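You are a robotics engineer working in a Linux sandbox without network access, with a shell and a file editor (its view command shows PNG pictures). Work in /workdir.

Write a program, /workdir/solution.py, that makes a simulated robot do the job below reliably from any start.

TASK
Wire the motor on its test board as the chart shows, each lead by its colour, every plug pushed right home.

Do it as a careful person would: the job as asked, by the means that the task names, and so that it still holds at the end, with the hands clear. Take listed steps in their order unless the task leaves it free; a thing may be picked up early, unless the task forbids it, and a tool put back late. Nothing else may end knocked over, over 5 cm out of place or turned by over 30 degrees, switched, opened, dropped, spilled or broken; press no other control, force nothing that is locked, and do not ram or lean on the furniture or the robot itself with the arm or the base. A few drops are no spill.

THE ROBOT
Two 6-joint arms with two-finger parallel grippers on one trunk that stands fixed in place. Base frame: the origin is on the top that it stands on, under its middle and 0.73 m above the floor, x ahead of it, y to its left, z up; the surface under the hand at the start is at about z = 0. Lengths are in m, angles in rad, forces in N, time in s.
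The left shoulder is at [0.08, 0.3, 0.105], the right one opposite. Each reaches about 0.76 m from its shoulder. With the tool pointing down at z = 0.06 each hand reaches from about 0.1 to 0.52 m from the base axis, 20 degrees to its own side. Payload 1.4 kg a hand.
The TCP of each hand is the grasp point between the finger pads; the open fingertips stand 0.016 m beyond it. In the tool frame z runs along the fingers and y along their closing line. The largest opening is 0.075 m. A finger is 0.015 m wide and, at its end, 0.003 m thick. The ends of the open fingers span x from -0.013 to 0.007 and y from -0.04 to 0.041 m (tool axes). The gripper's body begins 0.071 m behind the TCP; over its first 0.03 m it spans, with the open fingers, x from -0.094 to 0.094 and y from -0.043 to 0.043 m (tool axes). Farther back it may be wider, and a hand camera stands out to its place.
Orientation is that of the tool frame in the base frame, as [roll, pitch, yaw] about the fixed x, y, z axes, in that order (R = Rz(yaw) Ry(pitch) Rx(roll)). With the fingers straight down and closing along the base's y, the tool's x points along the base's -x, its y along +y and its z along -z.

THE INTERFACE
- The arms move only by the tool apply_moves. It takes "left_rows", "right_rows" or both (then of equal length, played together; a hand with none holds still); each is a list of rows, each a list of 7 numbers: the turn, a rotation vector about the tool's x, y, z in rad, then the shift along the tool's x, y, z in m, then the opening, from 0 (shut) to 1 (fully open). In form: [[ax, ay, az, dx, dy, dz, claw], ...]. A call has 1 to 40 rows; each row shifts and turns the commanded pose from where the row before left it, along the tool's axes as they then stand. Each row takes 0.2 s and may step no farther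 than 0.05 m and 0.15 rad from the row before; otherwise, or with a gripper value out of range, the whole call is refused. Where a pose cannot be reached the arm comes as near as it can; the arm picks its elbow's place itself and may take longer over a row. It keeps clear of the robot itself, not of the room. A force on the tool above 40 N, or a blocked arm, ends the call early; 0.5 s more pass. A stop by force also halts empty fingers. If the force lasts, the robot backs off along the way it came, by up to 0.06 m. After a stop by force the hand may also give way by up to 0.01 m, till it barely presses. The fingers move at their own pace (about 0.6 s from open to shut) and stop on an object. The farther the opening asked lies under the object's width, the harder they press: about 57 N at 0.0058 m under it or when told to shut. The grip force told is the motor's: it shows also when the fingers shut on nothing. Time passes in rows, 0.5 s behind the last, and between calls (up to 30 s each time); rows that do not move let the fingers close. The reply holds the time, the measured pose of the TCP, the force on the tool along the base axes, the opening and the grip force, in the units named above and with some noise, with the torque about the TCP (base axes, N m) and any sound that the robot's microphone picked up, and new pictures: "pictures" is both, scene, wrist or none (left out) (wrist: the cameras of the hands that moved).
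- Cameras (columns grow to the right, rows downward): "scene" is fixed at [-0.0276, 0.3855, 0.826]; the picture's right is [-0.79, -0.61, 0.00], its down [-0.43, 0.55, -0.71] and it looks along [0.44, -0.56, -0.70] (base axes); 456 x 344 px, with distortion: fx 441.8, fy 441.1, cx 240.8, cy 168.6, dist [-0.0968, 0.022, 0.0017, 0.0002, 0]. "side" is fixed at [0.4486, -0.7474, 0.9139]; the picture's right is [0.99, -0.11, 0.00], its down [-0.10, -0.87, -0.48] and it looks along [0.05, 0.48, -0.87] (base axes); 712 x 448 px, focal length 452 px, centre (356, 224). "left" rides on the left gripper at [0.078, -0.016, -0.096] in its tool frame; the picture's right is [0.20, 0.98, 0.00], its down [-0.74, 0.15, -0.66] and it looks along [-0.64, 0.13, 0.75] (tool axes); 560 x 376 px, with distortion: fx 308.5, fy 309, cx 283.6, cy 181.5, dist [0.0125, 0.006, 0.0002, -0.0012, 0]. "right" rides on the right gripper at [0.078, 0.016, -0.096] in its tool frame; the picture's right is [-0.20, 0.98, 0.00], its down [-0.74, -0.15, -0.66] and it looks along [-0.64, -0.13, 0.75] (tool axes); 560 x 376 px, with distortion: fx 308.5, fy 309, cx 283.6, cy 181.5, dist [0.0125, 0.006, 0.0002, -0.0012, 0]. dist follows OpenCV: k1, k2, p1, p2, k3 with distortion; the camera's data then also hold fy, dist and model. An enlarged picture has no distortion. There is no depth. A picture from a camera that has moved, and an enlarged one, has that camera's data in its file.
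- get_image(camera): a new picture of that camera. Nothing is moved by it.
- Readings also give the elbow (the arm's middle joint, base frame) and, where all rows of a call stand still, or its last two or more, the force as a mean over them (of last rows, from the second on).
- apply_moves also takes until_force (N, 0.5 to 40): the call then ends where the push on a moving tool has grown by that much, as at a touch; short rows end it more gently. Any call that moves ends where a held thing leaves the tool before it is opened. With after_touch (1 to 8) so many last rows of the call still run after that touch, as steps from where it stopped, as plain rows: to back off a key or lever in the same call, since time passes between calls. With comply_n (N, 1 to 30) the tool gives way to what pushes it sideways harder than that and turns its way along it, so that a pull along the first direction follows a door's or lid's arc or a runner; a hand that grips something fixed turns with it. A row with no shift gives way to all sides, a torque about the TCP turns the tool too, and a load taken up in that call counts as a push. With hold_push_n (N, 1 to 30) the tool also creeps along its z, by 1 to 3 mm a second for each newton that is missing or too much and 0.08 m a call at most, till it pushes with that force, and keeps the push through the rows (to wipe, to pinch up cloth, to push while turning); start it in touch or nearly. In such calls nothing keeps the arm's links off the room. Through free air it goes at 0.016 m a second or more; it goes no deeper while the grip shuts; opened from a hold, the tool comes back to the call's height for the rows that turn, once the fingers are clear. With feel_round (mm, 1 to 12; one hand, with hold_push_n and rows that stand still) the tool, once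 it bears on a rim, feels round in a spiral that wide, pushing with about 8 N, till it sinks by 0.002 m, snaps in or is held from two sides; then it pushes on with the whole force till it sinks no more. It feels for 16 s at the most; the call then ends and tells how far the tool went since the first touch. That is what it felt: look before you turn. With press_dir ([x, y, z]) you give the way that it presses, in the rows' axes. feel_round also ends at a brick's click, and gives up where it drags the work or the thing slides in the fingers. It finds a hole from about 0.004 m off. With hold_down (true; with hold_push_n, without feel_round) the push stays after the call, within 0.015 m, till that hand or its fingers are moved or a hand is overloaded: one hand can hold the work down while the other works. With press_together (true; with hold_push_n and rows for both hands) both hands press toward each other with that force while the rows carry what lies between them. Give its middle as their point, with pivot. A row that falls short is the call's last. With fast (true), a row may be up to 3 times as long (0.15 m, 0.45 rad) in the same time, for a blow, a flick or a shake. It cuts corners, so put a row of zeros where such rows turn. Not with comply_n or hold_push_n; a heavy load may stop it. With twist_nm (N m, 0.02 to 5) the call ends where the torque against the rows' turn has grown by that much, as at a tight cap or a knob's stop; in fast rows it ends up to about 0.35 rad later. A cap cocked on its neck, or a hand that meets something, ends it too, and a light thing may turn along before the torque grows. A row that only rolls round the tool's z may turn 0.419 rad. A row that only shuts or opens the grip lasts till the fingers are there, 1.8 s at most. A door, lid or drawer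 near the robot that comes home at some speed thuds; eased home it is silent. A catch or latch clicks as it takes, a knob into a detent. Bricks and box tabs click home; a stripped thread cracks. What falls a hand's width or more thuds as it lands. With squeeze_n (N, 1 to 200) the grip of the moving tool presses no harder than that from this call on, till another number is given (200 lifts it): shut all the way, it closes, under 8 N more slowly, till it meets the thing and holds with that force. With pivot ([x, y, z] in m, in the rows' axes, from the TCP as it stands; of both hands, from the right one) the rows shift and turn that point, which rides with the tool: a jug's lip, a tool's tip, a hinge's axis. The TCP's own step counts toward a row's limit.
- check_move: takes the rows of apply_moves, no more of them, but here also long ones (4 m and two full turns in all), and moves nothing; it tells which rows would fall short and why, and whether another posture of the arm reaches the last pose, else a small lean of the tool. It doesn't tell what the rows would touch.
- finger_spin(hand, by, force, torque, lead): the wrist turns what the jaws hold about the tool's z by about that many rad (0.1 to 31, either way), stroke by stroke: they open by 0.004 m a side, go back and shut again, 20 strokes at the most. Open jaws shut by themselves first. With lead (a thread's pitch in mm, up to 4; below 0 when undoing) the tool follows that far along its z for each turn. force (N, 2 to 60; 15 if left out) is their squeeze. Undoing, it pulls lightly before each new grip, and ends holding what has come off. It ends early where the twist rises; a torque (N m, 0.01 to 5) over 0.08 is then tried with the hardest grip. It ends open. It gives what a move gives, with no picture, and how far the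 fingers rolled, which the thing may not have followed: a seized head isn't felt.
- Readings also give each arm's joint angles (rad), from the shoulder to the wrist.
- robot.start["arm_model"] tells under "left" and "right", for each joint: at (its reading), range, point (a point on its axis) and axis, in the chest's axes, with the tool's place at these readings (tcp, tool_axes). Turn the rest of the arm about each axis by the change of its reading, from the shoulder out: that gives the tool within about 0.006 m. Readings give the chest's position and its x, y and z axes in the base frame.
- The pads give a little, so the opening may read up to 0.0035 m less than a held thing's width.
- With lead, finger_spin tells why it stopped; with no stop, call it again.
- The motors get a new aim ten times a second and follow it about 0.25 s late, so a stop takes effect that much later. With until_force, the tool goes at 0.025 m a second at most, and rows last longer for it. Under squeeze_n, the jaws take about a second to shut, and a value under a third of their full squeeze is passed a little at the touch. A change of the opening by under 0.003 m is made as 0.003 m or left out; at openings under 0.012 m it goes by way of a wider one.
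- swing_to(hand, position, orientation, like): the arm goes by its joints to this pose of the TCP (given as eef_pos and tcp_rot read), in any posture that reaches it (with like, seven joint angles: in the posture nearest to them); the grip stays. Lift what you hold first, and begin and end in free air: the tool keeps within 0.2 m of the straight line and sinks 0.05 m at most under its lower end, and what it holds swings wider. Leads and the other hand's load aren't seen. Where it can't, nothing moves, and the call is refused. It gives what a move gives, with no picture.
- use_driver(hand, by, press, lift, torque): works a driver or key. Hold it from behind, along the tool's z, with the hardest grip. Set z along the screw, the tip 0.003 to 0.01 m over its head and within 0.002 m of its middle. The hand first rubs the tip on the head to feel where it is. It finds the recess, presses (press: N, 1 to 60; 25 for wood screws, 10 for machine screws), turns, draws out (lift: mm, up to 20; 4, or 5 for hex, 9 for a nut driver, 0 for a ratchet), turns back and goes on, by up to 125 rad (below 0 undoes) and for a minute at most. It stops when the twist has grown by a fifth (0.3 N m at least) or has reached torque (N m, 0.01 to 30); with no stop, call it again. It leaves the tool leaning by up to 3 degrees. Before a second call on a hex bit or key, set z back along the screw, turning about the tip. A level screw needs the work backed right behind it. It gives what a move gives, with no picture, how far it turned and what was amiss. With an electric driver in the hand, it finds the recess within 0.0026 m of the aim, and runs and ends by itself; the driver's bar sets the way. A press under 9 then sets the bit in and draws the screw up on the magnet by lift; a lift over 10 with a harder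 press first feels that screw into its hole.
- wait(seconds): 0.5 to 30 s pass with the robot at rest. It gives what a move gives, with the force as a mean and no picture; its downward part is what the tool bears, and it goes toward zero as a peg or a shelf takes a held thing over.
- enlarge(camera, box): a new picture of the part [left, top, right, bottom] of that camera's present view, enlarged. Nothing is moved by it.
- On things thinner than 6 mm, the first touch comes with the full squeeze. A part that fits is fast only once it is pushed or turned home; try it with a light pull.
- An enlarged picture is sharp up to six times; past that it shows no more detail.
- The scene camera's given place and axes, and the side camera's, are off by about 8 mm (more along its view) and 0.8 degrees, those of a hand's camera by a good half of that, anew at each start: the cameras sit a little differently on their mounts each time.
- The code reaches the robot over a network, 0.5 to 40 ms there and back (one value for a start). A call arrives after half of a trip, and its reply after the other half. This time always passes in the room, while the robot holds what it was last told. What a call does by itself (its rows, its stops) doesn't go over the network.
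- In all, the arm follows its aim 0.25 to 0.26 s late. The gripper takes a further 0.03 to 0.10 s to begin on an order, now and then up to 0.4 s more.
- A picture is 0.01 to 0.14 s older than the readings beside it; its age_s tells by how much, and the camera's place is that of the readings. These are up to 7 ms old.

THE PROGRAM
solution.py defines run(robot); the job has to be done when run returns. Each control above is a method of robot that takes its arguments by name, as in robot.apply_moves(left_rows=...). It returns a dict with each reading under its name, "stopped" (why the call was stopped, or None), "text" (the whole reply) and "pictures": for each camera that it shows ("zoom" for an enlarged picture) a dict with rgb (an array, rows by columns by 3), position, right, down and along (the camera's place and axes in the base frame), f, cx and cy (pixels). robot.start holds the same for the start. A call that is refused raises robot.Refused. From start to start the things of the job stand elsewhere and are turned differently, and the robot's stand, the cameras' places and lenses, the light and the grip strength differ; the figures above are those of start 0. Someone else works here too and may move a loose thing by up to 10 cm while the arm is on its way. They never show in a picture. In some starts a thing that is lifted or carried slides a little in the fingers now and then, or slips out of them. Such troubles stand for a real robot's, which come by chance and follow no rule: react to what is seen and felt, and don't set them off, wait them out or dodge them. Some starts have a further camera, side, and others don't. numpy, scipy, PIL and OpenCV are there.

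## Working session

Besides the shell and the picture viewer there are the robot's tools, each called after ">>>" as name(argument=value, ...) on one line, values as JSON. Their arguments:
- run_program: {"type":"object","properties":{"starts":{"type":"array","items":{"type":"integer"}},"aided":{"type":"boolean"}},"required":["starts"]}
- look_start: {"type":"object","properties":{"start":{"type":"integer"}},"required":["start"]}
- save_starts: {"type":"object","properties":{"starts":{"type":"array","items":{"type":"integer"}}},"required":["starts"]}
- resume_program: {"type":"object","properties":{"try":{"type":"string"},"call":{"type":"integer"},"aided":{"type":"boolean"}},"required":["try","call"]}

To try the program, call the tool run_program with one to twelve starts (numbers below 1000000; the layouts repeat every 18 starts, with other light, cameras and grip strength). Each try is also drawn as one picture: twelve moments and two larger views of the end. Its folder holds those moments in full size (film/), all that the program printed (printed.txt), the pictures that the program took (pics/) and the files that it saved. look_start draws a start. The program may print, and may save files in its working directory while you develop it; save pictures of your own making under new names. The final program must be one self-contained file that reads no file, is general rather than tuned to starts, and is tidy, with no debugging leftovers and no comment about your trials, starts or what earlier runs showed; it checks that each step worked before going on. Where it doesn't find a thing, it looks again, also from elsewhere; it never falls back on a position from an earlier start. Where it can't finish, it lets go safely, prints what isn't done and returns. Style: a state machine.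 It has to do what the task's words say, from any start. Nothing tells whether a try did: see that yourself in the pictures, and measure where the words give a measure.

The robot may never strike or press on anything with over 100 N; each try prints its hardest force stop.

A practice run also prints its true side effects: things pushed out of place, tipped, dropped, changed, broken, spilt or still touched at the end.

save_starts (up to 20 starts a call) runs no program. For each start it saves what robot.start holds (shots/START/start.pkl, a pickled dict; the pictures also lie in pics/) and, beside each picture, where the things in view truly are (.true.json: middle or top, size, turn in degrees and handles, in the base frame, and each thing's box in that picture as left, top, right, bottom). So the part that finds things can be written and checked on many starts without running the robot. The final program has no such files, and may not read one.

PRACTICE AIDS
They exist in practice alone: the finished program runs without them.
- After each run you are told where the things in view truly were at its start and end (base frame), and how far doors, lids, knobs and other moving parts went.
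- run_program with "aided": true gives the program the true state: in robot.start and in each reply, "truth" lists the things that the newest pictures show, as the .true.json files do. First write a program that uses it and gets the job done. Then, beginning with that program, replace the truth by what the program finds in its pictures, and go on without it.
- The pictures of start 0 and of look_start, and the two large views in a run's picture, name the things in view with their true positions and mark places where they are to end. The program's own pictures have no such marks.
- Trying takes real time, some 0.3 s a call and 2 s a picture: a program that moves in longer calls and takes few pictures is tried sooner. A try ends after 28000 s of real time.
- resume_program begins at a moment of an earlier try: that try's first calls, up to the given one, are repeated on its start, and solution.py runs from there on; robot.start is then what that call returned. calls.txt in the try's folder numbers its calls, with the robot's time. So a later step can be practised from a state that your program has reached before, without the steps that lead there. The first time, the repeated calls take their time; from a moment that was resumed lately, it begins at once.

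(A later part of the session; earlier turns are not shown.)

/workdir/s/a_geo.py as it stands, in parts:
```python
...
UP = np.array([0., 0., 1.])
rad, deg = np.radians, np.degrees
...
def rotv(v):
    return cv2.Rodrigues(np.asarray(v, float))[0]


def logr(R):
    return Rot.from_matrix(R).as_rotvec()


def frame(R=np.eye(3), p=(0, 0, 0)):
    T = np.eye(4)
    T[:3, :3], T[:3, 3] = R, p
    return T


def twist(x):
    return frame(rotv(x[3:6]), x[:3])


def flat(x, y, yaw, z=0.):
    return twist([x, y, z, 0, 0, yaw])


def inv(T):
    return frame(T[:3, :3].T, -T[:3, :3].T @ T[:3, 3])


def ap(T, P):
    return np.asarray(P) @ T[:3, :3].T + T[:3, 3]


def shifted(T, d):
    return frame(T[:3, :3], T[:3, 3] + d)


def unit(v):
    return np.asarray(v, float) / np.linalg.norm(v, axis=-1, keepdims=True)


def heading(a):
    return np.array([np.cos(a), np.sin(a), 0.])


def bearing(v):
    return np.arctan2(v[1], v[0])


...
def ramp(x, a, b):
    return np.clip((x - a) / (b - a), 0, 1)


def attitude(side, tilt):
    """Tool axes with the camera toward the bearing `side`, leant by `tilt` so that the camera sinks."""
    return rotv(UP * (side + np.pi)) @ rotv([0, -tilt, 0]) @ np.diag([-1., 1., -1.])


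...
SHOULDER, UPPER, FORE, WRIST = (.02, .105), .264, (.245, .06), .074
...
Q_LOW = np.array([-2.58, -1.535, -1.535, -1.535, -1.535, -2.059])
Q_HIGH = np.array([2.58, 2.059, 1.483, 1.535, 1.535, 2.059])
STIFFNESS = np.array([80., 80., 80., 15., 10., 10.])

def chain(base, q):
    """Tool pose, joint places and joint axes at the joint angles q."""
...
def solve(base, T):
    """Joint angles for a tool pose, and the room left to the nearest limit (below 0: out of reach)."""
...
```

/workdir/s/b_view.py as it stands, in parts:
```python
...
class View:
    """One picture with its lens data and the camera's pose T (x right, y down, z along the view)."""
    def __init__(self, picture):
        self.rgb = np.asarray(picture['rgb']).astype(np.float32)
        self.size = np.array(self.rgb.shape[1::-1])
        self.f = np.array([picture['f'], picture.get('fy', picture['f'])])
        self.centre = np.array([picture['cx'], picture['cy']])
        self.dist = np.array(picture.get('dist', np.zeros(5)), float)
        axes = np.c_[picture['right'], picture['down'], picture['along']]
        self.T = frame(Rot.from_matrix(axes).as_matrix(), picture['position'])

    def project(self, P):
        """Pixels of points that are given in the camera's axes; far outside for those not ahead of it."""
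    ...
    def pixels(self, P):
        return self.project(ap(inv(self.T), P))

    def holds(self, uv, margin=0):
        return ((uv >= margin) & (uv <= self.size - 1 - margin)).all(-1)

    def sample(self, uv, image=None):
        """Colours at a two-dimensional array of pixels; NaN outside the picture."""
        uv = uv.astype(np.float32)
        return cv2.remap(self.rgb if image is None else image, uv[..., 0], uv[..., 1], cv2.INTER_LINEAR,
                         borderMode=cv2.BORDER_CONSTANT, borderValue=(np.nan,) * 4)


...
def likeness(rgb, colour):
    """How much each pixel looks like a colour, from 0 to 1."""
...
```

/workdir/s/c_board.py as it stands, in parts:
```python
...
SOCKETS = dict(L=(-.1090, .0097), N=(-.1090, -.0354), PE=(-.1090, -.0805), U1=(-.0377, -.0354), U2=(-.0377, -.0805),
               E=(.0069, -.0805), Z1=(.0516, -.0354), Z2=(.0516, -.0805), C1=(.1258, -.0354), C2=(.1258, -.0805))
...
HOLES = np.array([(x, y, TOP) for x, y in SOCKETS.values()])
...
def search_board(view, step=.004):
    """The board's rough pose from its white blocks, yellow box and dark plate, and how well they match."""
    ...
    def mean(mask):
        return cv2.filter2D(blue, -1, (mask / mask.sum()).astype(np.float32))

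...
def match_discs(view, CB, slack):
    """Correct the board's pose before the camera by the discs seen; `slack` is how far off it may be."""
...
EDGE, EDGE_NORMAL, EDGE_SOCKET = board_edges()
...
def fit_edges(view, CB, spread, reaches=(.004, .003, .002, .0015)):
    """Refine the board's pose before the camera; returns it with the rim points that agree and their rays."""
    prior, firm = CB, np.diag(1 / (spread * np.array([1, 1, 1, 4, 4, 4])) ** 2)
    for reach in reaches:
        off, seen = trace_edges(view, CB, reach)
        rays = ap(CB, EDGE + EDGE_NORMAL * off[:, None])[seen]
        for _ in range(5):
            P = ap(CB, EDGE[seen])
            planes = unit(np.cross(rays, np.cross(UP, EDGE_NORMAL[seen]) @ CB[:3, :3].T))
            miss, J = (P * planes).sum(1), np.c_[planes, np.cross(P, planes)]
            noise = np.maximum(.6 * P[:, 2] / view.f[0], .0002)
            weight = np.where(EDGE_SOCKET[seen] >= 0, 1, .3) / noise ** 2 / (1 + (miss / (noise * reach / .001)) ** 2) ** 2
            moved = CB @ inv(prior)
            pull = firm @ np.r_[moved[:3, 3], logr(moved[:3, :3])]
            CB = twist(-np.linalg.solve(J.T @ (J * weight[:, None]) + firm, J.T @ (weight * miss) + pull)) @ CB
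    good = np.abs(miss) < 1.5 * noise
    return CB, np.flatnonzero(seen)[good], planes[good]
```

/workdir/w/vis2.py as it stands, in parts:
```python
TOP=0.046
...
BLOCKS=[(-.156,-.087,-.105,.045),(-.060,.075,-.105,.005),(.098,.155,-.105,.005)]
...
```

View /workdir/w/a.png

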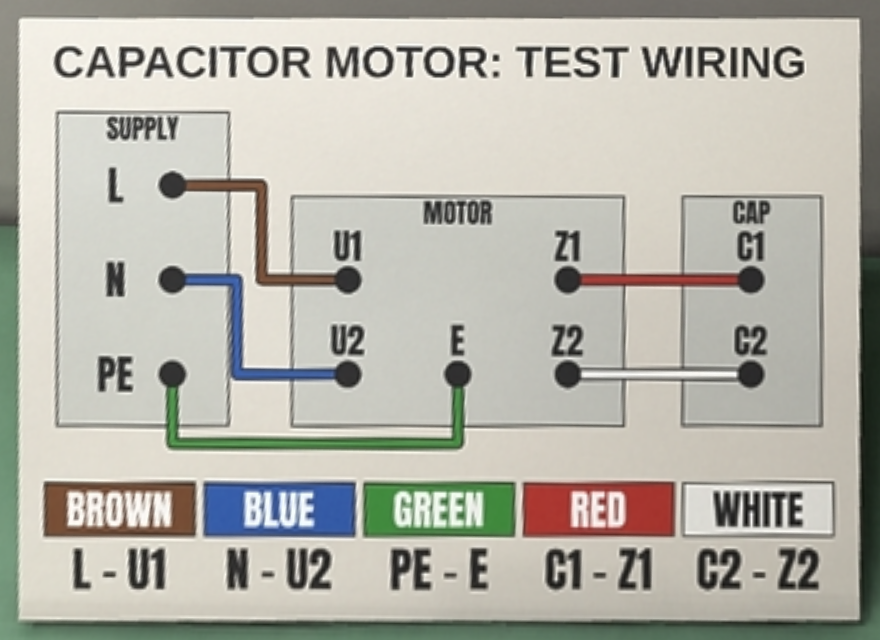

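```bash
cd /workdir; cat > s/d_room.py <<'E'


# ---------------------------------------------------------------- the room
CHART_SIZE, CHART_LEAN = (.42, .3), rad(30)
CHART_FACE = twist([0, 0, .005, np.pi / 2 - CHART_LEAN, 0, 0])
FINGER = np.array([(.002, .002, .012, .004), (-.004, .004, -.002, .008), (-.003, .008, -.022, .011), (-.024, .006, -.025, .008),
                   (-.008, .014, -.05, .015), (-.045, .01, -.045, .012), (-.075, .012, -.06, .015)])
PALM = np.array([(x, y, -.088, .02) for x in (-.075, -.045, -.01) for y in (-.025, .025)] +
                [(-.044, 0, -.125, .035), (-.044, 0, -.17, .035), (.035, 0, -.125, .012), (.06, 0, -.11, .014)])


def solid(T, box, top, bottom=0., rounding=0.):
    """An upright box in the frame T, with its sides swollen by `rounding`."""
    low, high = np.array([box[0], box[2], bottom]), np.array([box[1], box[3], top])
    return np.r_[inv(T @ frame(p=(low + high) / 2))[:3].ravel(), (high - low) / 2, rounding]


def post(T, at, radius, top):
    return solid(T, (at[0], at[0], at[1], at[1]), top, rounding=radius)


def board_solids(B):
    return [solid(B, PLATE, .018), solid(B, MAINS, .047), solid(B, (-.048, .06, .03, .11), .097), solid(B, (-.072, -.04, .065, .075), .062),
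            post(B, (.125, .067), .017, .087)] + [solid(B, block, TOP) for block in BLOCKS]


def chart_solids(C):
    half = CHART_SIZE[0] / 2
    return [solid(C @ CHART_FACE, (-half, half, 0, CHART_SIZE[1]), 0, -.01), solid(C, (-half, half, 0, .195), .008),
            solid(C, (-half + .03, half - .03, .08, .195), .14)]


def distances(solids, P):
    """From each point to the nearest solid."""
    M = solids[:, :12].reshape(-1, 3, 4)
    d = np.maximum(np.abs(M[:, :, :3] @ P.T + M[:, :, 3:]) - solids[:, 12:15, None], 0)
    return np.hypot(np.maximum(np.hypot(d[:, 0], d[:, 1]) - solids[:, 15:], 0), d[:, 2]).min(0)


def fingers(gap):
    """Balls (place and radius) that stand for the two fingers, tip first."""
    one = FINGER + [0, gap / 2, 0, 0]
    return np.stack([one, one * [1, -1, 1, 1]], 1).reshape(-1, 4)
E
cat > s/e_arm.py <<'E'


# ----------------------------------------------------------------- the arm
class Trouble(Exception):
    """A step did not work out."""


FULL_GAP, FINGERTIP = .075, np.array([.0055, .0018, .016])
MASSES = np.array([1.1, .7, .45, .37, .9])
SAG = np.array([0, .0035, .002, .007, .02, 0])
FRICTION = np.array([[-.004, -.028, -.013, -.014, -.012, -.012], [.004, .02, .013, .014, .012, .012]])
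JERKINESS = np.array([.0006, .0015, .004, .001, .001, .001])
SUBSETS = np.array([[k >> j & 1 for j in range(6)] for k in range(1, 64)], bool)


def weight_torques(q):
    T, P, axes = chain(np.zeros(3), q)
    centres = np.array([(P[1] + P[2]) / 2, .3 * P[2] + .7 * P[3], (P[3] + P[4]) / 2, P[4], ap(T, [-.04, 0, -.11])])
    borne = np.triu(np.ones((6, 5)), -1) * MASSES * 9.8
    levers = borne @ centres - borne.sum(1)[:, None] * P
    return axes[:, 1] * levers[:, 0] - axes[:, 0] * levers[:, 1]


class Arm:
    """One arm. Its q and T are the true ones as far as calibration knows them; `read` and `aim` are the motors'."""

    def __init__(self, robot, hand):
        self.robot, self.hand = robot, hand
        self.base = np.array([.06, .3 if hand == 'left' else -.3, 0.])
        self.offset, self.sag, self.lag = np.zeros(6), SAG.copy(), FRICTION.copy()
        self.note(robot.start)
        self.given_mount = inv(self.read_pose) @ View(robot.start['pictures'][hand]).T
        self.mount, self.aim, self.gap, self.load = self.given_mount, None, self.span, np.zeros((0, 4))

    def note(self, reply):
        self.reply = reply
        self.read_pose = frame(Rot.from_euler('xyz', reply[self.hand + '_tcp_rot']).as_matrix(), reply[self.hand + '_eef_pos'])
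        self.read = solve(self.base, self.read_pose)[0]
        self.span, self.squeeze = reply[self.hand + '_finger_gap'], reply[self.hand + '_gripper_force']

    def error(self, q):
        return self.offset + self.sag * weight_torques(q)

    @property
    def q(self):
        return self.read + self.error(self.read + self.offset)

    @property
    def T(self):
        return self.pose(self.q)

    def pose(self, q):
        return chain(self.base, q)[0]

    def reach(self, T, margin=.04):
        """Joint angles for a tool pose, or None."""
        q = solve(self.base, T)[0]
        motors = q - self.error(q) if q[2] > ELBOW_STRAIGHT else q + 9
        return q if min((motors - Q_LOW).min(), (Q_HIGH - motors).min()) > margin else None

    def lean(self, T, point=np.zeros(3)):
        """Joint angles that bring a point of the tool where T has it, leaning outward as little as need be."""
        at = ap(T, point)
        for tilt in rad(np.arange(0, 70, 3)):
            R = rotv(heading(bearing(at - self.base) - np.pi / 2) * tilt) @ T[:3, :3]
            q = self.reach(frame(R, at - R @ point))
            if q is not None:
                return q
        return None

    def look(self):
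        view = View(self.robot.get_image(camera=self.hand)['pictures'][self.hand])
        view.T = self.T @ self.mount
        view.hide([ap(inv(self.mount), side) for side in np.swapaxes(finger_outline(self.span), 0, 1)])
        return view

    # ---- motion
    def anchor(self):
        """Make the commanded pose the one that the arm has now."""
        self.aim = self.read.copy()
        self.note(self.robot.swing_to(hand=self.hand, position=self.read_pose[:3, 3].tolist(),
                                      orientation=Rot.from_matrix(self.read_pose[:3, :3]).as_euler('xyz').tolist()))

    def send(self, aims, pace=1., rest=1, **options):
        """Command the motors through these joint angles."""
        if self.aim is None:
            self.anchor()
        rows, claw = [], float(np.clip(self.gap / FULL_GAP, 0, 1))
        for aim in np.clip(aims, Q_LOW + .002, Q_HIGH - .002).reshape(-1, 6):
            count = 1
            while True:
                poses = [self.pose(q) for q in np.linspace(self.aim, aim, count + 1)]
                steps = np.array([[*logr(d[:3, :3]), *d[:3, 3], claw] for d in (inv(a) @ b for a, b in zip(poses, poses[1:]))])
                excess = max(np.linalg.norm(steps[:, :3], axis=1).max() / .12, np.linalg.norm(steps[:, 3:6], axis=1).max() / .035) / pace
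                if excess <= 1:
                    break
                count = max(count + 1, int(count * excess))
            rows, self.aim = rows + steps.tolist(), aim
        rows += [[0.] * 6 + [claw]] * rest
        heard = ''
        for i in range(0, len(rows), 40):
            try:
                self.note(self.robot.apply_moves(**{self.hand + '_rows': rows[i:i + 40]}, **options))
            except self.robot.Refused as why:
                self.aim = None
                raise Trouble(f'a move was refused: {why}')
            heard += self.reply['text']
            if self.reply['stopped']:
                self.aim = None
                raise Trouble(f'a move was stopped: {self.reply["stopped"]}')
        return heard

    def follow(self, way, free=True, **options):
        """Go through joint angles, with each motor's aim ahead by as much as its friction holds it back."""
        if self.aim is None:
            self.anchor()
        start = at = self.read
        aims, lead, sense = [], self.aim - at, np.zeros(6)
        for q in way:
            step = q - self.error(q) - at
            sense = np.where(np.abs(step) > .0007, np.sign(step), sense)
            ahead = np.where(sense > 0, self.lag[1], np.where(sense < 0, self.lag[0], lead))
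            aims += [at + ahead] * bool(np.abs(ahead - lead).max() > .01) + [at + step + ahead]
            at, lead = at + step, ahead
        self.send(aims, **options)
        if free:
            behind = np.clip(self.aim - self.read, FRICTION - .025, FRICTION + .025)
            self.lag = np.where([sense < 0, sense > 0], behind, self.lag)

    def miss(self, T, point, lever):
        now = self.T
        return np.r_[ap(T, point) - ap(now, point), lever * logr(T[:3, :3] @ now[:3, :3].T)]

    def settle(self, T, point, within=.001, lever=.04, upright=1., tries=8):
        """Bring a point of the tool where T has it, by those joints that can be trusted with the step."""
        weights = np.array([1, 1, upright, 1, 1, 1])
        for _ in range(tries):
            miss = weights * self.miss(T, point, lever)
            if np.linalg.norm(miss) < within:
                break
            now, places, axes = chain(self.base, self.q)
            J = weights[:, None] * np.r_[np.cross(axes, ap(now, point) - places).T, lever * axes.T]
            steps = np.linalg.pinv(J * SUBSETS[:, None], 1e-3) @ miss
            risk = ((steps @ J.T - miss) ** 2).sum(1) + SUBSETS @ (JERKINESS ** 2 * (J ** 2).sum(0))
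            self.follow([self.q + steps[risk.argmin()]])
        return np.linalg.norm(weights * self.miss(T, point, lever))

    def line(self, T, point=np.zeros(3), step=.015):
        """Joint angles along the straight way of a point of the tool to the pose T."""
        now = self.T
        a, b, turn = ap(now, point), ap(T, point), logr(T[:3, :3] @ now[:3, :3].T)
        way = []
        for t in np.linspace(0, 1, 2 + int(np.linalg.norm(b - a) / step + np.linalg.norm(turn) / .2))[1:]:
            R = rotv(t * turn) @ now[:3, :3]
            way.append(self.lean(frame(R, a + t * (b - a) - R @ point), point))
        if any(q is None for q in way):
            raise Trouble('a straight way is out of reach')
        return way

    def grip(self, gap, force=200):
        self.gap = gap
        self.send([], rest=5, squeeze_n=force)

    # ---- keeping clear
    def balls(self, q, gap):
        """Balls that stand for fingers, load, hand and links, and how many of them ride with the tool."""
        T, P, axes = chain(self.base, q)
        tool = np.r_[fingers(gap), self.load, PALM, [(.087, self.mount[1, 3], -.106, .018)]]
        elbow = P[2] + rotv(axes[2] * (q[1] + q[2])) @ UP * FORE[1]
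        links = np.r_[[P[4] + .07 * axes[4], P[4], P[3]], np.linspace(P[3], elbow, 5)[1:], np.linspace(P[2], P[1], 4)[:2]]
        return np.r_[np.c_[ap(T, tool[:, :3]), tool[:, 3]], np.c_[links, np.full(len(links), .042)]], len(tool)

    def room(self, q, solids, gap=None, floor=0.):
        """The least clearance of the arm from the solids, the table and its own base. Fingertips may come down to `floor`."""
        balls, count = self.balls(q, max(self.gap, self.span) if gap is None else gap)
        P, radius = balls[:, :3], balls[:, 3]
        above = P[:, 2] - np.where(np.arange(len(P)) < 8, floor, 0)
        hand = P[:count] - self.base
        own = np.hypot(np.maximum(np.hypot(hand[:, 0], hand[:, 1]) - .07, 0), np.maximum(hand[:, 2] - .17, 0))
        return min((np.minimum(distances(solids, P), above) - radius).min(), (own - radius[:count]).min())

    def route(self, goal, solids, margin=.015, floor=.01):
        """A short way to the joint angles `goal` that keeps clear of the solids."""
        ends = [self.q, goal]
        least = [self.room(q, solids, floor=floor) - .003 for q in ends]
        spots = [self.pose(q)[:3, 3] for q in ends]

        def clear(a, b):
            for t in np.random.default_rng(0).permutation(np.linspace(0, 1, 3 + int(np.abs(b - a).max() / .035))):
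                q = a + t * (b - a)
                at = self.pose(q)[:3, 3]
                need = min(margin, *(room + .15 * np.linalg.norm(at - spot) for room, spot in zip(least, spots)))
                if self.room(q, solids, floor=floor) < need:
                    return False
            return True

        def length(way):
            marks = np.array([ap(self.pose(q), [(0, 0, 0), (.08, 0, -.1), (-.04, 0, -.2)]) for q in way])
            return np.linalg.norm(np.diff(marks, axis=0), axis=2).sum()

        if clear(*ends):
            return [goal]
        exits = []
        for q in ends:
            T = self.pose(q)
            home = unit((self.base - T[:3, 3]) * [1, 1, 0])
            stops = [self.lean(shifted(T, d * way)) for d in (.03, .07, .12, .18) for way in (UP, -T[:3, 2], UP + home)]
            exits.append([[]] + [[s] for s in stops if s is not None and clear(q, s)])
        folded = [[[(ends[0][0] + goal[0]) / 2, -.4, .35, 1.1, 0, (ends[0][5] + goal[5]) / 2]],
                  [[ends[0][0], -.4, .35, 1.1, 0, ends[0][5]], [goal[0], -.4, .35, 1.1, 0, goal[5]]]]
        ways = [np.array([ends[0], *a, *middle, *b, goal]) for a in exits[0] for b in exits[1] for middle in [[]] + folded]
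        for way in sorted(ways, key=length):
            if all(clear(a, b) for a, b in zip(way, way[1:])):
                return list(way[1:])
        raise Trouble('no clear way')
E
python3 - <<'E'
import re
p='/workdir/s/a_geo.py';s=open(p).read()
s=s.replace("STIFFNESS =","ELBOW_STRAIGHT = -1.\nSTIFFNESS =");open(p,'w').write(s)
E
python3 -c "
import numpy as np
print(np.arctan2(.245,.06))"; grep -n "heard" -r runs/*/log.txt | head -3 | cut -c1-400;python3 - <<'E'
import pickle
R=pickle.load(open('/workdir/runs/016_start13/log.pkl','rb'));print(R[3]['text']);print(R[3].keys())
E
```

```text
1.3306253189347235
runs/008_start13/log.txt:33:F16 53.5 [0.2372 0.081  0.0807] err [25.6 58.1 74.8] [17.7 -7.9 -2.3] F [-1.0, -1.4, 14.5] gap 0.0105 58.1 None ['heard: snap']
t: 6.5
left_eef_pos: [0.261, -0.0994, 0.1622]
left_tcp_rot: [3.004, 0.258, 1.564]
left_contact_force: [-1.5, 3.2, -1.4]
left_mean force: [-0.89, 2.0, -1.68]
left_wrist_torque: [0.0, -0.02, 0.01]
left_finger_gap: 0.075
left_gripper_force: 0.2
left_joint angles: [1.152, 0.653, 0.0, 0.798, 1.4, 1.59, -0.412]
left_elbow: [0.1329, 0.1351, 0.3151]
right_eef_pos: [0.3987, -0.2948, 0.1219]
right_tcp_rot: [3.129, -0.019, 3.135]
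right_contact_force: [0.1, -0.5, -0.2]
right_mean force: [-0.28, 0.02, 0.14]
right_wrist_torque: [0.02, 0.01, 0.01]
right_finger_gap: 0.075
right_gripper_force: 0.1
right_joint angles: [0.007, 0.454, 0.0, 1.283, 1.424, 1.559, 0.016]
right_elbow: [0.1959, -0.2991, 0.342]
left joints allow a turn about the tool's z of: [1.571, -2.618]
chest position: [0.0, 0.0001, 0.1049]
chest axes: [[1.0, 0.0, 0.0], [0.0, 1.0, 0.0], [0.0, 0.0, 1.0]]
dict_keys(['stopped', 'text', 't', 'left_eef_pos', 'left_tcp_rot', 'left_contact_force', 'left_mean force', 'left_wrist_torque', 'left_finger_gap', 'left_gripper_force', 'left_joint angles', 'left_elbow', 'right_eef_pos', 'right_tcp_rot', 'right_contact_force', 'right_mean force', 'right_wrist_torque', 'right_finger_gap', 'right_gripper_force', 'right_joint angles', 'right_elbow', "left joints allow a turn about the tool's z of", 'chest position', 'chest axes', 'truth', 'pictures'])
```

```bash
cd /workdir; python3 - <<'E'
p='s/a_geo.py';s=open(p).read();s=s.replace("ELBOW_STRAIGHT = -1.\n","ELBOW_STRAIGHT = -.9\n");open(p,'w').write(s)
p='s/c_board.py';s=open(p).read()
s=s.replace('''returns it with the rim points that agree and their rays."""''','''returns it, its covariance, and how much of each disc's rim agrees."""''')
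s=s.replace('''            CB = twist(-np.linalg.solve(J.T @ (J * weight[:, None]) + firm, J.T @ (weight * miss) + pull)) @ CB
    good = np.abs(miss) < 1.5 * noise
    return CB, np.flatnonzero(seen)[good], planes[good]
''','''            covariance = np.linalg.inv(J.T @ (J * weight[:, None]) + firm)
            CB = twist(-covariance @ (J.T @ (weight * miss) + pull)) @ CB
    agreeing = EDGE_SOCKET[seen][np.abs(miss) < 1.5 * noise]
    return CB, covariance, np.bincount(agreeing[agreeing >= 0], minlength=len(HOLES)) / 20
''')
open(p,'w').write(s)
p='s/b_view.py';s=open(p).read()
s=s.replace('''    def holds(self''','''    def hide(self, groups):
        """Blank what lies behind groups of balls (place in the camera's axes and radius)."""
        mask = np.zeros(self.rgb.shape[:2], np.uint8)
        for balls in groups:
            rim = balls[:, None, :3] + balls[:, None, 3:] * np.array([heading(a) for a in np.arange(8) * np.pi / 4])
            cv2.fillConvexPoly(mask, cv2.convexHull(self.project(rim[rim[..., 2] > .01]).astype(np.int32)), 1)
        self.rgb = np.where(mask[..., None] > 0, np.float32(np.nan), self.whole)

    def holds(self''')
s=s.replace("self.rgb = np.asarray(picture['rgb']).astype(np.float32)","self.rgb = self.whole = np.asarray(picture['rgb']).astype(np.float32)")
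open(p,'w').write(s)
p='s/e_arm.py';s=open(p).read()
s=s.replace('''        view.hide([ap(inv(self.mount), side) for side in np.swapaxes(finger_outline(self.span), 0, 1)])
''','''        balls = np.r_[fingers(self.span), PALM[:6]]
        balls[:, :3] = ap(inv(self.mount), balls[:, :3])
        view.hide([balls[:-6:2], balls[1:-6:2], balls[-6:]])
''')
open(p,'w').write(s)
E
cat > s/f_calib.py <<'E'


# ------------------------------------------------------------- calibration
def find_fingertips(views, mount, gap):
    """Pixels of the two fingertips: they stay dark in all views while the background changes. None if unclear."""
    bright = cv2.GaussianBlur(np.percentile([view.whole.max(-1) for view in views], 85, axis=0), (0, 0), .7)
    tips = []
    for side in (-1, 1):
        ends = (FINGERTIP + [(0, gap / 2, 0), (-.005, gap / 2 + .004, -.03)]) * [1, side, 1]
        (u, v), (_, low) = views[0].project(ap(inv(mount), ends)).astype(int)
        corner = np.maximum([u - 35, v - 28], 0)
        patch = bright[corner[1]:low + 6, corner[0]:u + 35]
        dark, light = np.percentile(patch[-12:], 15), np.median(patch[:6])
        labels = ndi.label(patch < min((dark + light) / 2, 1.5 * dark + 15))[0]
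        if light < 1.5 * dark or not labels[-1].any():
            return None
        rows, columns = np.nonzero(labels == np.bincount(labels[-1][labels[-1] > 0]).argmax())
        if rows.min() < 2:
            return None
        tips.append(corner + [columns[rows <= rows.min() + 2].mean(), rows.min() - .5])
    return np.array(tips)


def calibrate(arm, sights, B, firmness):
    """Fit the joints' offsets, the links' sag, the camera's seat and the board's pose to the sights of the board."""
    views = [view for _, view, _, _ in sights]
    tips = find_fingertips(views, arm.given_mount, FULL_GAP) if len(sights) > 4 else None
    spread = np.r_[[.05] * 6, .0003, .003, .003, .006, .015, .01, [.004] * 3, [.009] * 3, firmness, firmness, 3 * firmness]
    jitter = np.diag(np.array([.0006] * 3 + [.002] * 3) ** 2)
    whiten = [np.linalg.inv(np.linalg.cholesky(4 * covariance + jitter)) for _, _, _, covariance in sights]

    def misses(x):
        arm.offset, arm.sag, arm.mount = x[:6], SAG + x[6:12], arm.given_mount @ twist(x[12:18])
        out = []
        for (read, _, CB, _), W in zip(sights, whiten):
            D = inv(arm.pose(read + arm.error(read + arm.offset)) @ arm.mount) @ B @ flat(*x[18:]) @ inv(CB)
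            out.append(W @ np.r_[D[:3, 3], logr(D[:3, :3])])
        if tips is not None:
            ends = (FINGERTIP + [0, FULL_GAP / 2, 0]) * [(1, -1, 1), (1, 1, 1)]
            out.append((views[0].project(ap(inv(arm.mount), ends)) - tips).ravel() / .8)
        out = np.concatenate(out)
        return np.r_[out / (1 + (out / 4) ** 2) ** .25, x / spread]

    x = least_squares(misses, np.zeros(21), x_scale=spread, ftol=1e-4).x
    return B @ flat(*x[18:]), np.sqrt(np.mean(misses(x)[:6 * len(sights)] ** 2)), tips is not None


# --------------------------------------------------------------- the chart
COLOURS = ('brown', 'blue', 'green', 'red', 'white')
DOTS = np.c_[1.231 * HOLES[:, 0], .207 + 1.05 * HOLES[:, 1], np.zeros(len(HOLES))]


def chart_marks():
    """Points of the chart's face by what is printed there: dots, the legend's patches and bare paper."""
    ring = np.array([heading(a) for a in rad([-135, -45])])
    patches = [(u + du, .055, 0) for u in (-.16, -.08, 0, .08) for du in (-.033, .033)]
    paper = [(u, v, 0) for u in (-.203, .206) for v in (.02, .09, .15, .22)] + [(u, .077, 0) for u in np.arange(-.18, .19, .06)]
    return DOTS, np.array(patches), np.r_[paper, (DOTS[:, None] + .016 * ring).reshape(-1, 3)]


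def search_chart(views, B):
    """The pose of the chart, which stands behind the board, and how well it matches."""
    maps = []
    for view in views:
        rgb = cv2.GaussianBlur(view.rgb, (0, 0), .8)
        level = np.nanpercentile(rgb.min(-1), 95)
        vivid = np.ptp(np.log(rgb + 8), axis=-1)
        paper = ramp(rgb.min(-1) / level, .45, .7) * ramp(vivid, .35, .2)
        near_paper = cv2.blur(np.nan_to_num(paper), (25, 25)) > .25
        maps.append([ramp(rgb.max(-1) / level, .6, .35) * near_paper, ramp(vivid, .35, .6) * near_paper, paper])
    best = np.array([0, .17, 0])
    for steps, counts in (((.008, .008, .04), (16, 10, 8)), ((.002, .002, .008), (5, 5, 5))):
        guesses = best + (np.indices(2 * np.array(counts) + 1).reshape(3, -1).T - counts) * steps
        cos, sin = np.cos(guesses[:, 2:]), np.sin(guesses[:, 2:])
        score = 0
        for k, marks in enumerate(chart_marks()):
            x, y, z = ap(CHART_FACE, marks).T
            P = ap(B, np.stack([guesses[:, :1] + cos * x - sin * y, guesses[:, 1:2] + sin * x + cos * y, 0 * cos + z], -1))
            values = np.array([view.sample(view.pixels(P), m[k].astype(np.float32)) for view, m in zip(views, maps)])
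            score = score + (np.nansum(values, 0) / (np.isfinite(values).sum(0) + .1)).mean(1) / 3
        best = guesses[score.argmax()]
    return score.max(), B @ flat(*best)


def read_chart(views, C):
    """For each colour the two sockets that its line joins on the chart; None if that is not plain to see."""
    around = np.array([(r * heading(a) + s * heading(a + np.pi / 2)) for a in np.arange(4) * np.pi / 2
                       for s in np.linspace(-.005, .005, 9) for r in (.012, .015, .018)])
    P = ap(C @ CHART_FACE, DOTS[:, None] + around)
    evidence = np.zeros((len(DOTS), 4))
    for view in views:
        rgb = view.sample(view.pixels(P))
        lines = [likeness(rgb, colour).reshape(len(DOTS), -1, 3).mean(2).max(1) for colour in COLOURS[:4]]
        evidence = np.maximum(evidence, np.transpose(lines))
    wiring, left = {}, list(SOCKETS)
    for k, colour in enumerate(COLOURS[:4]):
        order = np.argsort(-evidence[:, k])
        wiring[colour] = [list(SOCKETS)[i] for i in order[:2]]
        if evidence[order[1], k] < evidence[order[2], k] + .25 or not set(wiring[colour]) <= set(left):
            return None
        left = [name for name in left if name not in wiring[colour]]
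    return {**wiring, 'white': left}
E
cat > w/dev.py <<'E'


# ======================= DEV ONLY
import pickle,time
np.set_printoptions(precision=4,suppress=True,linewidth=190)
LOG=open('log.txt','w');REC=[]
def P(*a): print(*a,file=LOG,flush=True)
def save(): pickle.dump(REC,open('log.pkl','wb'))
def slim(v):
    import copy
    v=copy.copy(v);d=dict(v.__dict__);d['mask']=np.isnan(v.rgb[...,0]);d['whole']=v.whole.astype('u1');del d['rgb'];return d
E
cat > w/mk.sh <<'E'
#!/bin/bash
cd /workdir; cat s/*.py w/dev.py "$@" > solution.py
E
cat > w/x1.py <<'E'
def aim_camera(arm,target,side,tilt,distance,up=(-.4,0,.92)):
    R=attitude(side,tilt);return frame(R,target-distance*(R@unit(up))-R@arm.mount[:3,3])
def run(robot):
  try:
    arms=[Arm(robot,h) for h in('left','right')]
    score,B=search_board(View(robot.start['pictures']['scene']));P('board',score,B[:2,3],deg(bearing(B[:,0])))
    w,o=sorted(arms,key=lambda a:np.linalg.norm(a.base-B[:3,3]))
    fixed=[post(np.eye(4),(.02,0),.045,1.)]
    keep=[solid(B,(-.28,.28,.125,.45),.28)]
    def solids(C=None,other=None): 
        return np.array(fixed+board_solids(B)+(keep if C is None else chart_solids(C))+[solid(frame(p=b[:3]),(-b[3],b[3],-b[3],b[3]),b[3],-b[3]) for b in other.balls(other.q,.075)[0][-9:]]+[post(np.eye(4),other.base,.07,.17)])
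    for a,b in((w,o),(o,w)):P(a.hand,'room',a.room(a.q,solids(None,b)),a.q)
    if ap(inv(B),o.T[:3,3])[0]>0:
        q=np.array([o.q[0],-.55,.35,1.,0,0]);o.follow(o.route(q,solids(None,w)));q[0]=np.sign(o.base[1])*.6;o.follow([q])
    rng=np.random.default_rng(0);sights=[];views=[];B0=B
    for n in range(10):
        S=solids(None,o);cands=[]
        while len(cands)<12:
            side=bearing(w.base-B[:3,3])+rng.uniform(-1.7,1.7)*min(1,.3+n/3)
            T=aim_camera(w,ap(B,[rng.uniform(-.1,.12)*(n>0),rng.uniform(-.1,-.03),TOP]),side,rng.uniform(0,.6),rng.uniform(.19,.42) if n>1 else rng.uniform(.32,.42))
            q=w.reach(T,.1)
            if q is not None and w.room(q,S,floor=.08)>(.04 if n<2 else .02):cands.append(q)
        q=max(cands,key=lambda q:min([np.linalg.norm((q-s[0])*[2,1,1,1,2,1]) for s in sights]+[9])-.5*np.linalg.norm(q-w.q))
        t=time.process_time();way=w.route(q,S,.03 if n<2 else .015,.06);t=time.process_time()-t
        w.follow(way);v=w.look();views.append((w.read,v));P('view',n,len(way),round(t,2),w.reply['t'],'err',np.round((w.q-q)*1000),'lag',np.round(w.lag*1000).astype(int).tolist())
        CB=match_discs(v,inv(v.T)@B,.06 if len(sights)<3 else .025)
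        if CB is None:P('  nomatch');continue
        CB,cov,rims=fit_edges(v,CB,.01)
        if (rims>.6).sum()<3:P('  few',rims);continue
        D=v.T@CB@inv(B);P('  pred',ap(D,B[:3,3])-B[:3,3],deg(logr(D[:3,:3])),rims)
        sights.append((w.read,v,CB,cov));t=time.process_time();B,rms,tips=calibrate(w,sights,B0,.015);P('  rms',round(rms,2),tips,round(time.process_time()-t,2))
    P('off',deg(w.offset),'sag',w.sag*1000,'mount',(inv(w.given_mount)@w.mount)[:3,3],'B',B[:2,3],deg(bearing(B[:,0])))
    for r,v in views:v.T=w.pose(r+w.error(r+w.offset))@w.mount
    vs=[v for _,v in views];S=solids(None,o)
    for k in range(2):
        for _ in range(3000):
            T=aim_camera(w,ap(B,[.16*k-.08,.25,.12]),bearing(B[:3,1])+np.pi+rng.uniform(-.6,.6),rng.uniform(.3,1.),rng.uniform(.33,.5),(-.36,0,.93));q=w.reach(T,.1)
            if q is not None and w.room(q,S,floor=.1)>.02:break
        else:P('no chart view');continue
        w.follow(w.route(q,S,floor=.06));vs.append(w.look())
    t=time.process_time();score,C=search_chart(vs[-2:],B);P('chart',score,C[:2,3],ap(C,[0,.0965,0]),deg(bearing(C[:,0])),read_chart(vs,C),read_chart(vs[-2:],C),time.process_time()-t)
    REC.append(dict(views=[slim(v) for v in vs],B=B,C=C,hand=w.hand,offset=w.offset,sag=w.sag,mount=w.mount,given=w.given_mount))
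    S=solids(C,o)
    pt=np.array([.01,0,.04])
    for k in range(8):
        while True:
            T=frame(attitude(bearing(w.base-B[:3,3])+rng.uniform(-1.5,1.5),rng.uniform(0,.4)),ap(B,HOLES[rng.integers(10)]+[0,0,.06]));q=w.reach(T)
            if q is not None and w.room(q,S)>.01:break
        w.follow(w.route(q,S));e=[w.miss(T,pt,.04)]
        for i in range(6):
            if w.settle(T,pt,.0005,tries=1)<.0005:e.append(w.miss(T,pt,.04));break
            e.append(w.miss(T,pt,.04))
        P('settle',np.linalg.norm(np.array(e)[:,:3],axis=1)*1000,np.linalg.norm(np.array(e)[:,3:],axis=1)*57/.04,np.round(w.lag*1000).astype(int).tolist())
        w.send([],rest=3);P('   later',w.miss(T,pt,.04)[:3]*1000)
        v=w.look();CB,cov,rims=fit_edges(v,inv(v.T)@B,.003);P('   seen',(ap(v.T@CB@inv(B),ap(T,pt))-ap(T,pt))*1000,rims.sum())
  finally:save()
E
w/mk.sh w/x1.py
```

```text
(no output)
```

>>> run_program(starts=[13,0])

```text
start 13: the program crashed; ended at 79 s after 35 calls; force stops 0; side effects: none; picture: runs/019_start13/film.png
truly, at the start (base frame, m): brown lead middle [0.406, -0.268, 0.002]; brown plug middle [0.396, -0.154, 0.006], turned 2.0 degrees; brown plug middle [0.432, -0.157, 0.006], turned -2.0 degrees; blue lead middle [0.194, -0.201, 0.003]; blue plug middle [0.134, -0.103, 0.006], turned 23.0 degrees; blue plug middle [0.167, -0.09, 0.006], turned 21.0 degrees; green lead middle [0.532, -0.261, 0.002]; green plug middle [0.486, -0.156, 0.006], turned 21.0 degrees; green plug middle [0.52, -0.147, 0.006], turned 17.0 degrees; red lead middle [0.359, -0.196, 0.002]; red plug middle [0.343, -0.082, 0.006], turned 62.0 degrees; red plug middle [0.379, -0.083, 0.006], turned 173.0 degrees; white lead middle [0.239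, -0.214, 0.003]; white plug middle [0.227, -0.1, 0.006], turned 1.0 degrees; white plug middle [0.262, -0.102, 0.006], turned -3.0 degrees; motor test board middle [0.292, 0.136, 0.048], turned -90.0 degrees
truly, at the end (base frame, m): brown lead middle [0.406, -0.268, 0.002]; brown plug middle [0.396, -0.154, 0.006], turned 2.0 degrees; brown plug middle [0.432, -0.157, 0.006], turned -2.0 degrees; blue lead middle [0.194, -0.201, 0.003]; blue plug middle [0.134, -0.103, 0.006], turned 23.0 degrees; blue plug middle [0.167, -0.09, 0.006], turned 21.0 degrees; green lead middle [0.532, -0.261, 0.002]; green plug middle [0.486, -0.156, 0.006], turned 21.0 degrees; green plug middle [0.52, -0.147, 0.006], turned 17.0 degrees; red lead middle [0.359, -0.196, 0.002]; red plug middle [0.343, -0.082, 0.006], turned 62.0 degrees; red plug middle [0.379, -0.083, 0.006], turned 173.0 degrees; white lead middle [0.239, -0.214, 0.003]; white plug middle [0.227, -0.1, 0.006], turned 1.0 degrees; white plug middle [0.262, -0.102, 0.006], turned -3.0 degrees; motor test board middle [0.292, 0.136, 0.048], turned -90.0 degrees
Traceback (most recent call last):
  File "solution.py", line 750, in run
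    w.send([],rest=3);P('   later',w.miss(T,pt,.04)[:3]*1000)
    ~~~~~~^^^^^^^^^^^
  File "solution.py", line 457, in send
    for aim in np.clip(aims, Q_LOW + .002, Q_HIGH - .002).reshape(-1, 6):
               ~~~~~~~^^^^^^^^^^^^^^^^^^^^^^^^^^^^^^^^^^^
ValueError: operands could not be broadcast together with shapes (0,) (6,) (6,)

start 0: the program crashed; ended at 42 s after 29 calls; force stops 0; side effects: none; picture: runs/019_start0/film.png
truly, at the start (base frame, m): brown lead middle [0.694, -0.322, 0.002]; brown plug middle [0.597, -0.26, 0.006], turned 55.0 degrees; brown plug middle [0.621, -0.233, 0.006], turned 50.0 degrees; blue lead middle [0.467, -0.482, 0.002]; blue plug middle [0.357, -0.451, 0.006], turned 67.0 degrees; blue plug middle [0.372, -0.418, 0.006], turned 67.0 degrees; green lead middle [0.72, -0.214, 0.002]; green plug middle [0.657, -0.118, 0.006], turned 30.0 degrees; green plug middle [0.69, -0.103, 0.006], turned 26.0 degrees; red lead middle [0.623, -0.364, 0.002]; red plug middle [0.53, -0.297, 0.006], turned 117.0 degrees; red plug middle [0.555, -0.272, 0.006], turned -141.0 degrees; white lead middle [0.555, -0.437, 0.002]; white plug middle [0.476, -0.354, 0.006], turned 41.0 degrees; white plug middle [0.505, -0.334, 0.006], turned 37.0 degrees; motor test board middle [0.353, -0.159, 0.048], turned -47.0 degrees
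truly, at the end (base frame, m): brown lead middle [0.694, -0.322, 0.002]; brown plug middle [0.597, -0.26, 0.006], turned 55.0 degrees; brown plug middle [0.621, -0.233, 0.006], turned 50.0 degrees; blue lead middle [0.467, -0.482, 0.002]; blue plug middle [0.357, -0.451, 0.006], turned 67.0 degrees; blue plug middle [0.372, -0.418, 0.006], turned 67.0 degrees; green lead middle [0.72, -0.214, 0.002]; green plug middle [0.657, -0.118, 0.006], turned 30.0 degrees; green plug middle [0.69, -0.103, 0.006], turned 26.0 degrees; red lead middle [0.623, -0.364, 0.002]; red plug middle [0.53, -0.297, 0.006], turned 117.0 degrees; red plug middle [0.555, -0.272, 0.006], turned -141.0 degrees; white lead middle [0.555, -0.437, 0.002]; white plug middle [0.476, -0.354, 0.006], turned 41.0 degrees; white plug middle [0.505, -0.334, 0.006], turned 37.0 degrees; motor test board middle [0.353, -0.159, 0.048], turned -47.0 degrees
Traceback (most recent call last):
  File "solution.py", line 750, in run
    w.send([],rest=3);P('   later',w.miss(T,pt,.04)[:3]*1000)
    ~~~~~~^^^^^^^^^^^
  File "solution.py", line 457, in send
    for aim in np.clip(aims, Q_LOW + .002, Q_HIGH - .002).reshape(-1, 6):
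               ~~~~~~~^^^^^^^^^^^^^^^^^^^^^^^^^^^^^^^^^^^
ValueError: operands could not be broadcast together with shapes (0,) (6,) (6,)
```

```bash
cd /workdir; sed -i 's/np.clip(aims, Q_LOW + .002, Q_HIGH - .002).reshape(-1, 6)/np.clip(np.reshape(aims, (-1, 6)), Q_LOW + .002, Q_HIGH - .002)/' s/e_arm.py; for s in 13 0; do cut -c1-200 runs/019_start$s/log.txt; done
```

```text
board 1.1480894 [0.282 0.14 ] -91.99999999999999
left room -0.042 [-0.0089  0.4696 -0.2283  1.3802 -0.0086 -0.0145]
right room 0.08469361036664193 [ 0.0062  0.4839 -0.278   1.4247  0.0127  0.0148]
view 0 1 0.01 41.0 err [-30. -29.   1.   7.   3. -17.] lag [[21, -3, -13, -14, -15, -12], [4, 20, 12, 8, 12, 29]]
  pred [ 0.0056 -0.0043 -0.017 ] [1.9043 2.3323 1.0331] [1.  1.  0.6 1.  1.  1.  1.  1.  1.  1. ]
  rms 0.03 False 0.05
view 1 1 0.01 43.1 err [22. 23.  4. -6. -7.  4.] lag [[-1, -3, -16, -8, -15, -16], [4, -2, 12, 8, 19, 29]]
  pred [0.0058 0.0019 0.0021] [-1.292   0.8653  0.4146] [1.   1.   0.55 1.   1.   1.   1.   1.   1.   1.  ]
  rms 0.63 False 0.09
view 2 1 0.01 45.0 err [  6. -16.  14.  -3.  -4.  12.] lag [[-1, -3, -30, -5, -10, -16], [-2, 12, 12, 8, 19, 17]]
  pred [-0.004   0.0009 -0.0094] [ 0.8205  1.3438 -0.4439] [0. 0. 0. 1. 0. 1. 1. 1. 1. 1.]
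  rms 1.14 False 0.13
view 3 1 0.01 48.0 err [-4. -7. -4. -9.  3.  4.] lag [[-1, -3, -26, -5, -13, -16], [2, 18, 12, 17, 19, 14]]
  nomatch
view 4 1 0.01 49.8 err [-4.  4. -1. -9.  7. -8.] lag [[-1, -7, -26, 4, -20, -16], [6, 18, 13, 17, 19, 22]]
  pred [-0.003  -0.0018  0.0013] [-1.9846  0.2876  0.2544] [0. 0. 0. 1. 1. 1. 1. 1. 1. 1.]
  rms 1.33 False 0.15
view 5 1 0.01 52.0 err [  0.   6. -16.  16.   3.  -5.] lag [[-1, -7, -10, -12, -20, -11], [6, 12, 13, 17, 16, 22]]
  pred [-0.0011 -0.0008 -0.0019] [-0.0445  0.3003 -0.1535] [0.   0.   0.   1.   1.   0.85 1.   1.   1.   1.  ]
  rms 1.23 True 0.27
view 6 1 0.0 54.2 err [ 4. 17.  0. -0. -6.  8.] lag [[-1, -23, -10, -11, -13, -18], [2, 12, 13, 17, 16, 22]]
  pred [-0.0003 -0.0009 -0.0014] [-0.3825  0.4432  0.3287] [0. 0. 0. 0. 0. 1. 1. 1. 1. 1.]
  rms 1.2 True 0.32
view 7 1 0.01 56.7 err [-15. -18.   7.   2.   9. -14.] lag [[-1, -6, -10, -11, -13, -4], [17, 12, 6, 15, 7, 22]]
  pred [-0.0012  0.0024 -0.0019] [0.4458 0.2743 0.1584] [1. 1. 1. 1. 1. 1. 0. 1. 0. 1.]
  rms 1.18 True 0.33
view 8 1 0.01 60.5 err [ 3.  4.  7.  2. -4. 12.] lag [[-4, -6, -17, -11, -13, -16], [17, 8, 6, 12, 10, 22]]
  pred [-0.0031  0.001  -0.0017] [ 0.339   0.7918 -0.2152] [1.   1.   1.   1.   0.65 0.   0.   0.   0.   0.  ]
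  rms 1.19 True 0.45
view 9 1 0.01 63.2 err [-3. -8.  2. -4. -7.  4.] lag [[-1, -6, -19, -7, -13, -20], [17, 15, 6, 12, 17, 22]]
  pred [-0.0014 -0.     -0.0011] [0.0308 0.923  0.1592] [0.  0.8 0.9 0.6 1.  1.  1.  1.  0.8 0. ]
  rms 1.19 True 0.44
off [-0.8874 -0.3429 -1.6099 -0.8402 -0.151  -0.2963] sag [-0.      2.3265  3.6924  5.8291 29.5161  0.0281] mount [ 0.0052 -0.0016 -0.005 ] B [0.2963 0.1309] -91.41941040548838
chart 0.8707421335227168 [0.4782 0.1244] [0.5746 0.1267 0.    ] -88.66921298886042 {'brown': ['L', 'U1'], 'blue': ['N', 'U2'], 'green': ['PE', 'E'], 'red': ['Z1', 'C1'], 'white': ['Z2', 'C2']} {'brown
settle [4.1644 2.046  3.1303 1.3729 1.1883 2.0892 1.6935] [1.0982 0.5792 0.7099 0.7284 0.444  0.5922 0.4185] [[-1, -27, -18, -12, -6, -7], [9, 13, 12, 13, 9, 11]]
board 1.3050691 [ 0.358 -0.148] -48.000000000000036
right room 0.044698634292282324 [ 0.0075  0.4835 -0.2778  1.4269  0.0107  0.013 ]
left room 0.042342391292642084 [-0.0109 -0.1519 -0.266   1.5175 -0.0101 -0.0136]
view 0 1 0.02 5.1 err [  5. -26.  -0.  14.  -2.   4.] lag [[-4, -3, -13, -14, -12, -16], [-1, 20, 13, 1, 14, 12]]
  pred [-0.008  -0.0275 -0.0053] [-2.5671  0.5004  0.8736] [1. 1. 0. 1. 1. 1. 1. 1. 1. 1.]
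  rms 0.03 False 0.06
view 1 1 0.01 7.2 err [-12.  -4.   0.  -1.  -4.  -7.] lag [[8, -3, -13, -13, -12, -8], [-1, 20, 13, 1, 18, 12]]
  pred [-0.0042 -0.0052 -0.0067] [-0.7611  0.8898  0.0893] [0.  0.  0.  1.  0.5 1.  1.  1.  1.  1. ]
  rms 0.4 False 0.09
view 2 1 0.02 9.9 err [-13.  16.  -4.  -3.  13. -18.] lag [[8, -3, -13, -10, -25, -8], [12, 4, 16, 1, 18, 30]]
  pred [-0.0025 -0.0031 -0.    ] [-0.352   0.4972 -0.2953] [1.  1.  1.  1.  1.  1.  1.  1.  0.4 1. ]
  rms 0.57 False 0.13
view 3 1 0.01 12.3 err [17.  4.  2. -9.  4. 22.] lag [[-10, -3, -15, -10, -25, -8], [12, 0, 16, 10, 14, 8]]
  pred [ 0.0001 -0.0009 -0.0013] [-0.7394  0.8117 -0.1861] [1.   1.   1.   1.   1.   1.   1.   1.   0.95 1.  ]
  rms 0.82 False 0.17
view 4 1 0.01 14.7 err [-10. -13.  -3.   3.   6.   1.] lag [[1, -3, -12, -12, -25, -10], [12, 12, 16, 10, 8, 8]]
  nomatch
view 5 1 0.01 17.1 err [ 8. -2.  3.  5. -7.  5.] lag [[1, -3, -15, -12, -25, -15], [5, 14, 16, 6, 14, 8]]
  pred [-0.0012  0.0014 -0.0028] [-0.3384  0.4551  0.5279] [0.7  0.   0.   1.   1.   1.   1.   0.85 0.4  0.  ]
  rms 0.89 True 0.3
view 6 1 0.01 19.3 err [-3. -4.  8. -8.  1. -1.] lag [[4, -3, -23, -12, -25, -14], [5, 18, 16, 14, 14, 8]]
  pred [-0.0006 -0.0007 -0.0014] [ 0.267  -0.3739  0.3504] [0.  0.  0.  0.  0.  0.  1.  0.7 1.  1. ]
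  rms 0.9 True 0.39
view 7 1 0.02 24.0 err [  2.  15.   3.  -3. -14.   3.] lag [[4, -18, -23, -9, -11, -17], [2, 18, 14, 14, 14, 8]]
  pred [-0.0025  0.0041  0.0012] [1.4412 0.8878 0.3607] [1.  1.  1.  1.  1.  1.  1.  1.  0.5 0. ]
  rms 1.17 True 0.41
view 8 1 0.01 27.2 err [  8.  -2. -10.   3.   0.  -6.] lag [[-3, -16, -12, -11, -11, -17], [2, 18, 14, 14, 13, 15]]
  pred [0.0005 0.0009 0.0006] [ 0.6019 -0.026  -0.3261] [0.   1.   1.   1.   1.   1.   1.   1.   1.   0.85]
  rms 1.2 True 0.48
view 9 1 0.01 30.5 err [ 2. -7.  5.  1. -5. -0.] lag [[-3, -8, -12, -11, -7, -17], [1, 18, 9, 14, 13, 15]]
  pred [-0.0027 -0.0005 -0.0034] [-0.1308  0.4367 -0.1826] [0.   0.   0.   0.8  0.   0.65 1.   1.   1.   1.  ]
  rms 1.23 True 0.57
off [-0.5264  0.6941 -0.6864  0.1934  2.4144  0.1009] sag [ 0.     -1.3013  1.0512  6.1318  1.5557  0.0222] mount [ 0.0004 -0.0025  0.0071] B [ 0.3559 -0.1549] -46.67067359959591
chart 0.5625260644685457 [0.4272 0.0085] [0.4835 0.0869 0.    ] -35.66988393308411 {'brown': ['L', 'U1'], 'blue': ['N', 'U2'], 'green': ['PE', 'E'], 'red': ['Z1', 'C1'], 'white': ['Z2', 'C2']} {'brown
settle [1.1347 0.9751 1.4129 0.2329] [0.5095 0.6395 0.5063 0.1855] [[-3, -11, -8, -8, -12, -9], [5, 13, 4, 4, 13, 9]]
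```

```bash
cd /workdir; head -12 runs/019_start13/calls.txt; cat > w/x2.py <<'E'
def run(robot):
  try:
    w=Arm(robot,'right');rng=np.random.default_rng(1);q0=np.array([-.2,.1,.2,1.0,0,0])
    w.anchor();w.send([q0],rest=3);I=lambda a:' '.join('%4d'%x for x in np.round(np.array(a)*1000))
    for size in(.3,.3,.3,.3,.1,.1,.1,.1):
        q=q0+rng.uniform(-1,1,6)*size*np.array([1,.5,.5,1,2,2]);d=q-w.aim
        w.send([q],rest=0);o=[I(w.aim-w.read)]
        for k in range(3):w.note(robot.wait(seconds=.5));o.append(I(w.aim-w.read))
        P(I(d),' | ',' | '.join(o))
    for j in range(6):
        o=[]
        for s in(1,-1):
            for k in range(16):
                q=w.aim.copy();q[j]+=s*(.0045 if j else .002);r=w.read[j];w.send([q],rest=0);o.append('%d/%d'%(round((w.read[j]-r)*1000),round((w.aim[j]-w.read[j])*1000)))
        P(j,' '.join(o))
  finally:save()
E
w/mk.sh w/x2.py
```

```text
1 2.8 s swing_to
2 5.2 s apply_moves
3 7.1 s apply_moves
4 37.8 s swing_to
5 41.0 s apply_moves
6 41.0 s get_image
7 43.1 s apply_moves
8 43.1 s get_image
9 45.0 s apply_moves
10 45.0 s get_image
11 48.0 s apply_moves
12 48.0 s get_image
```

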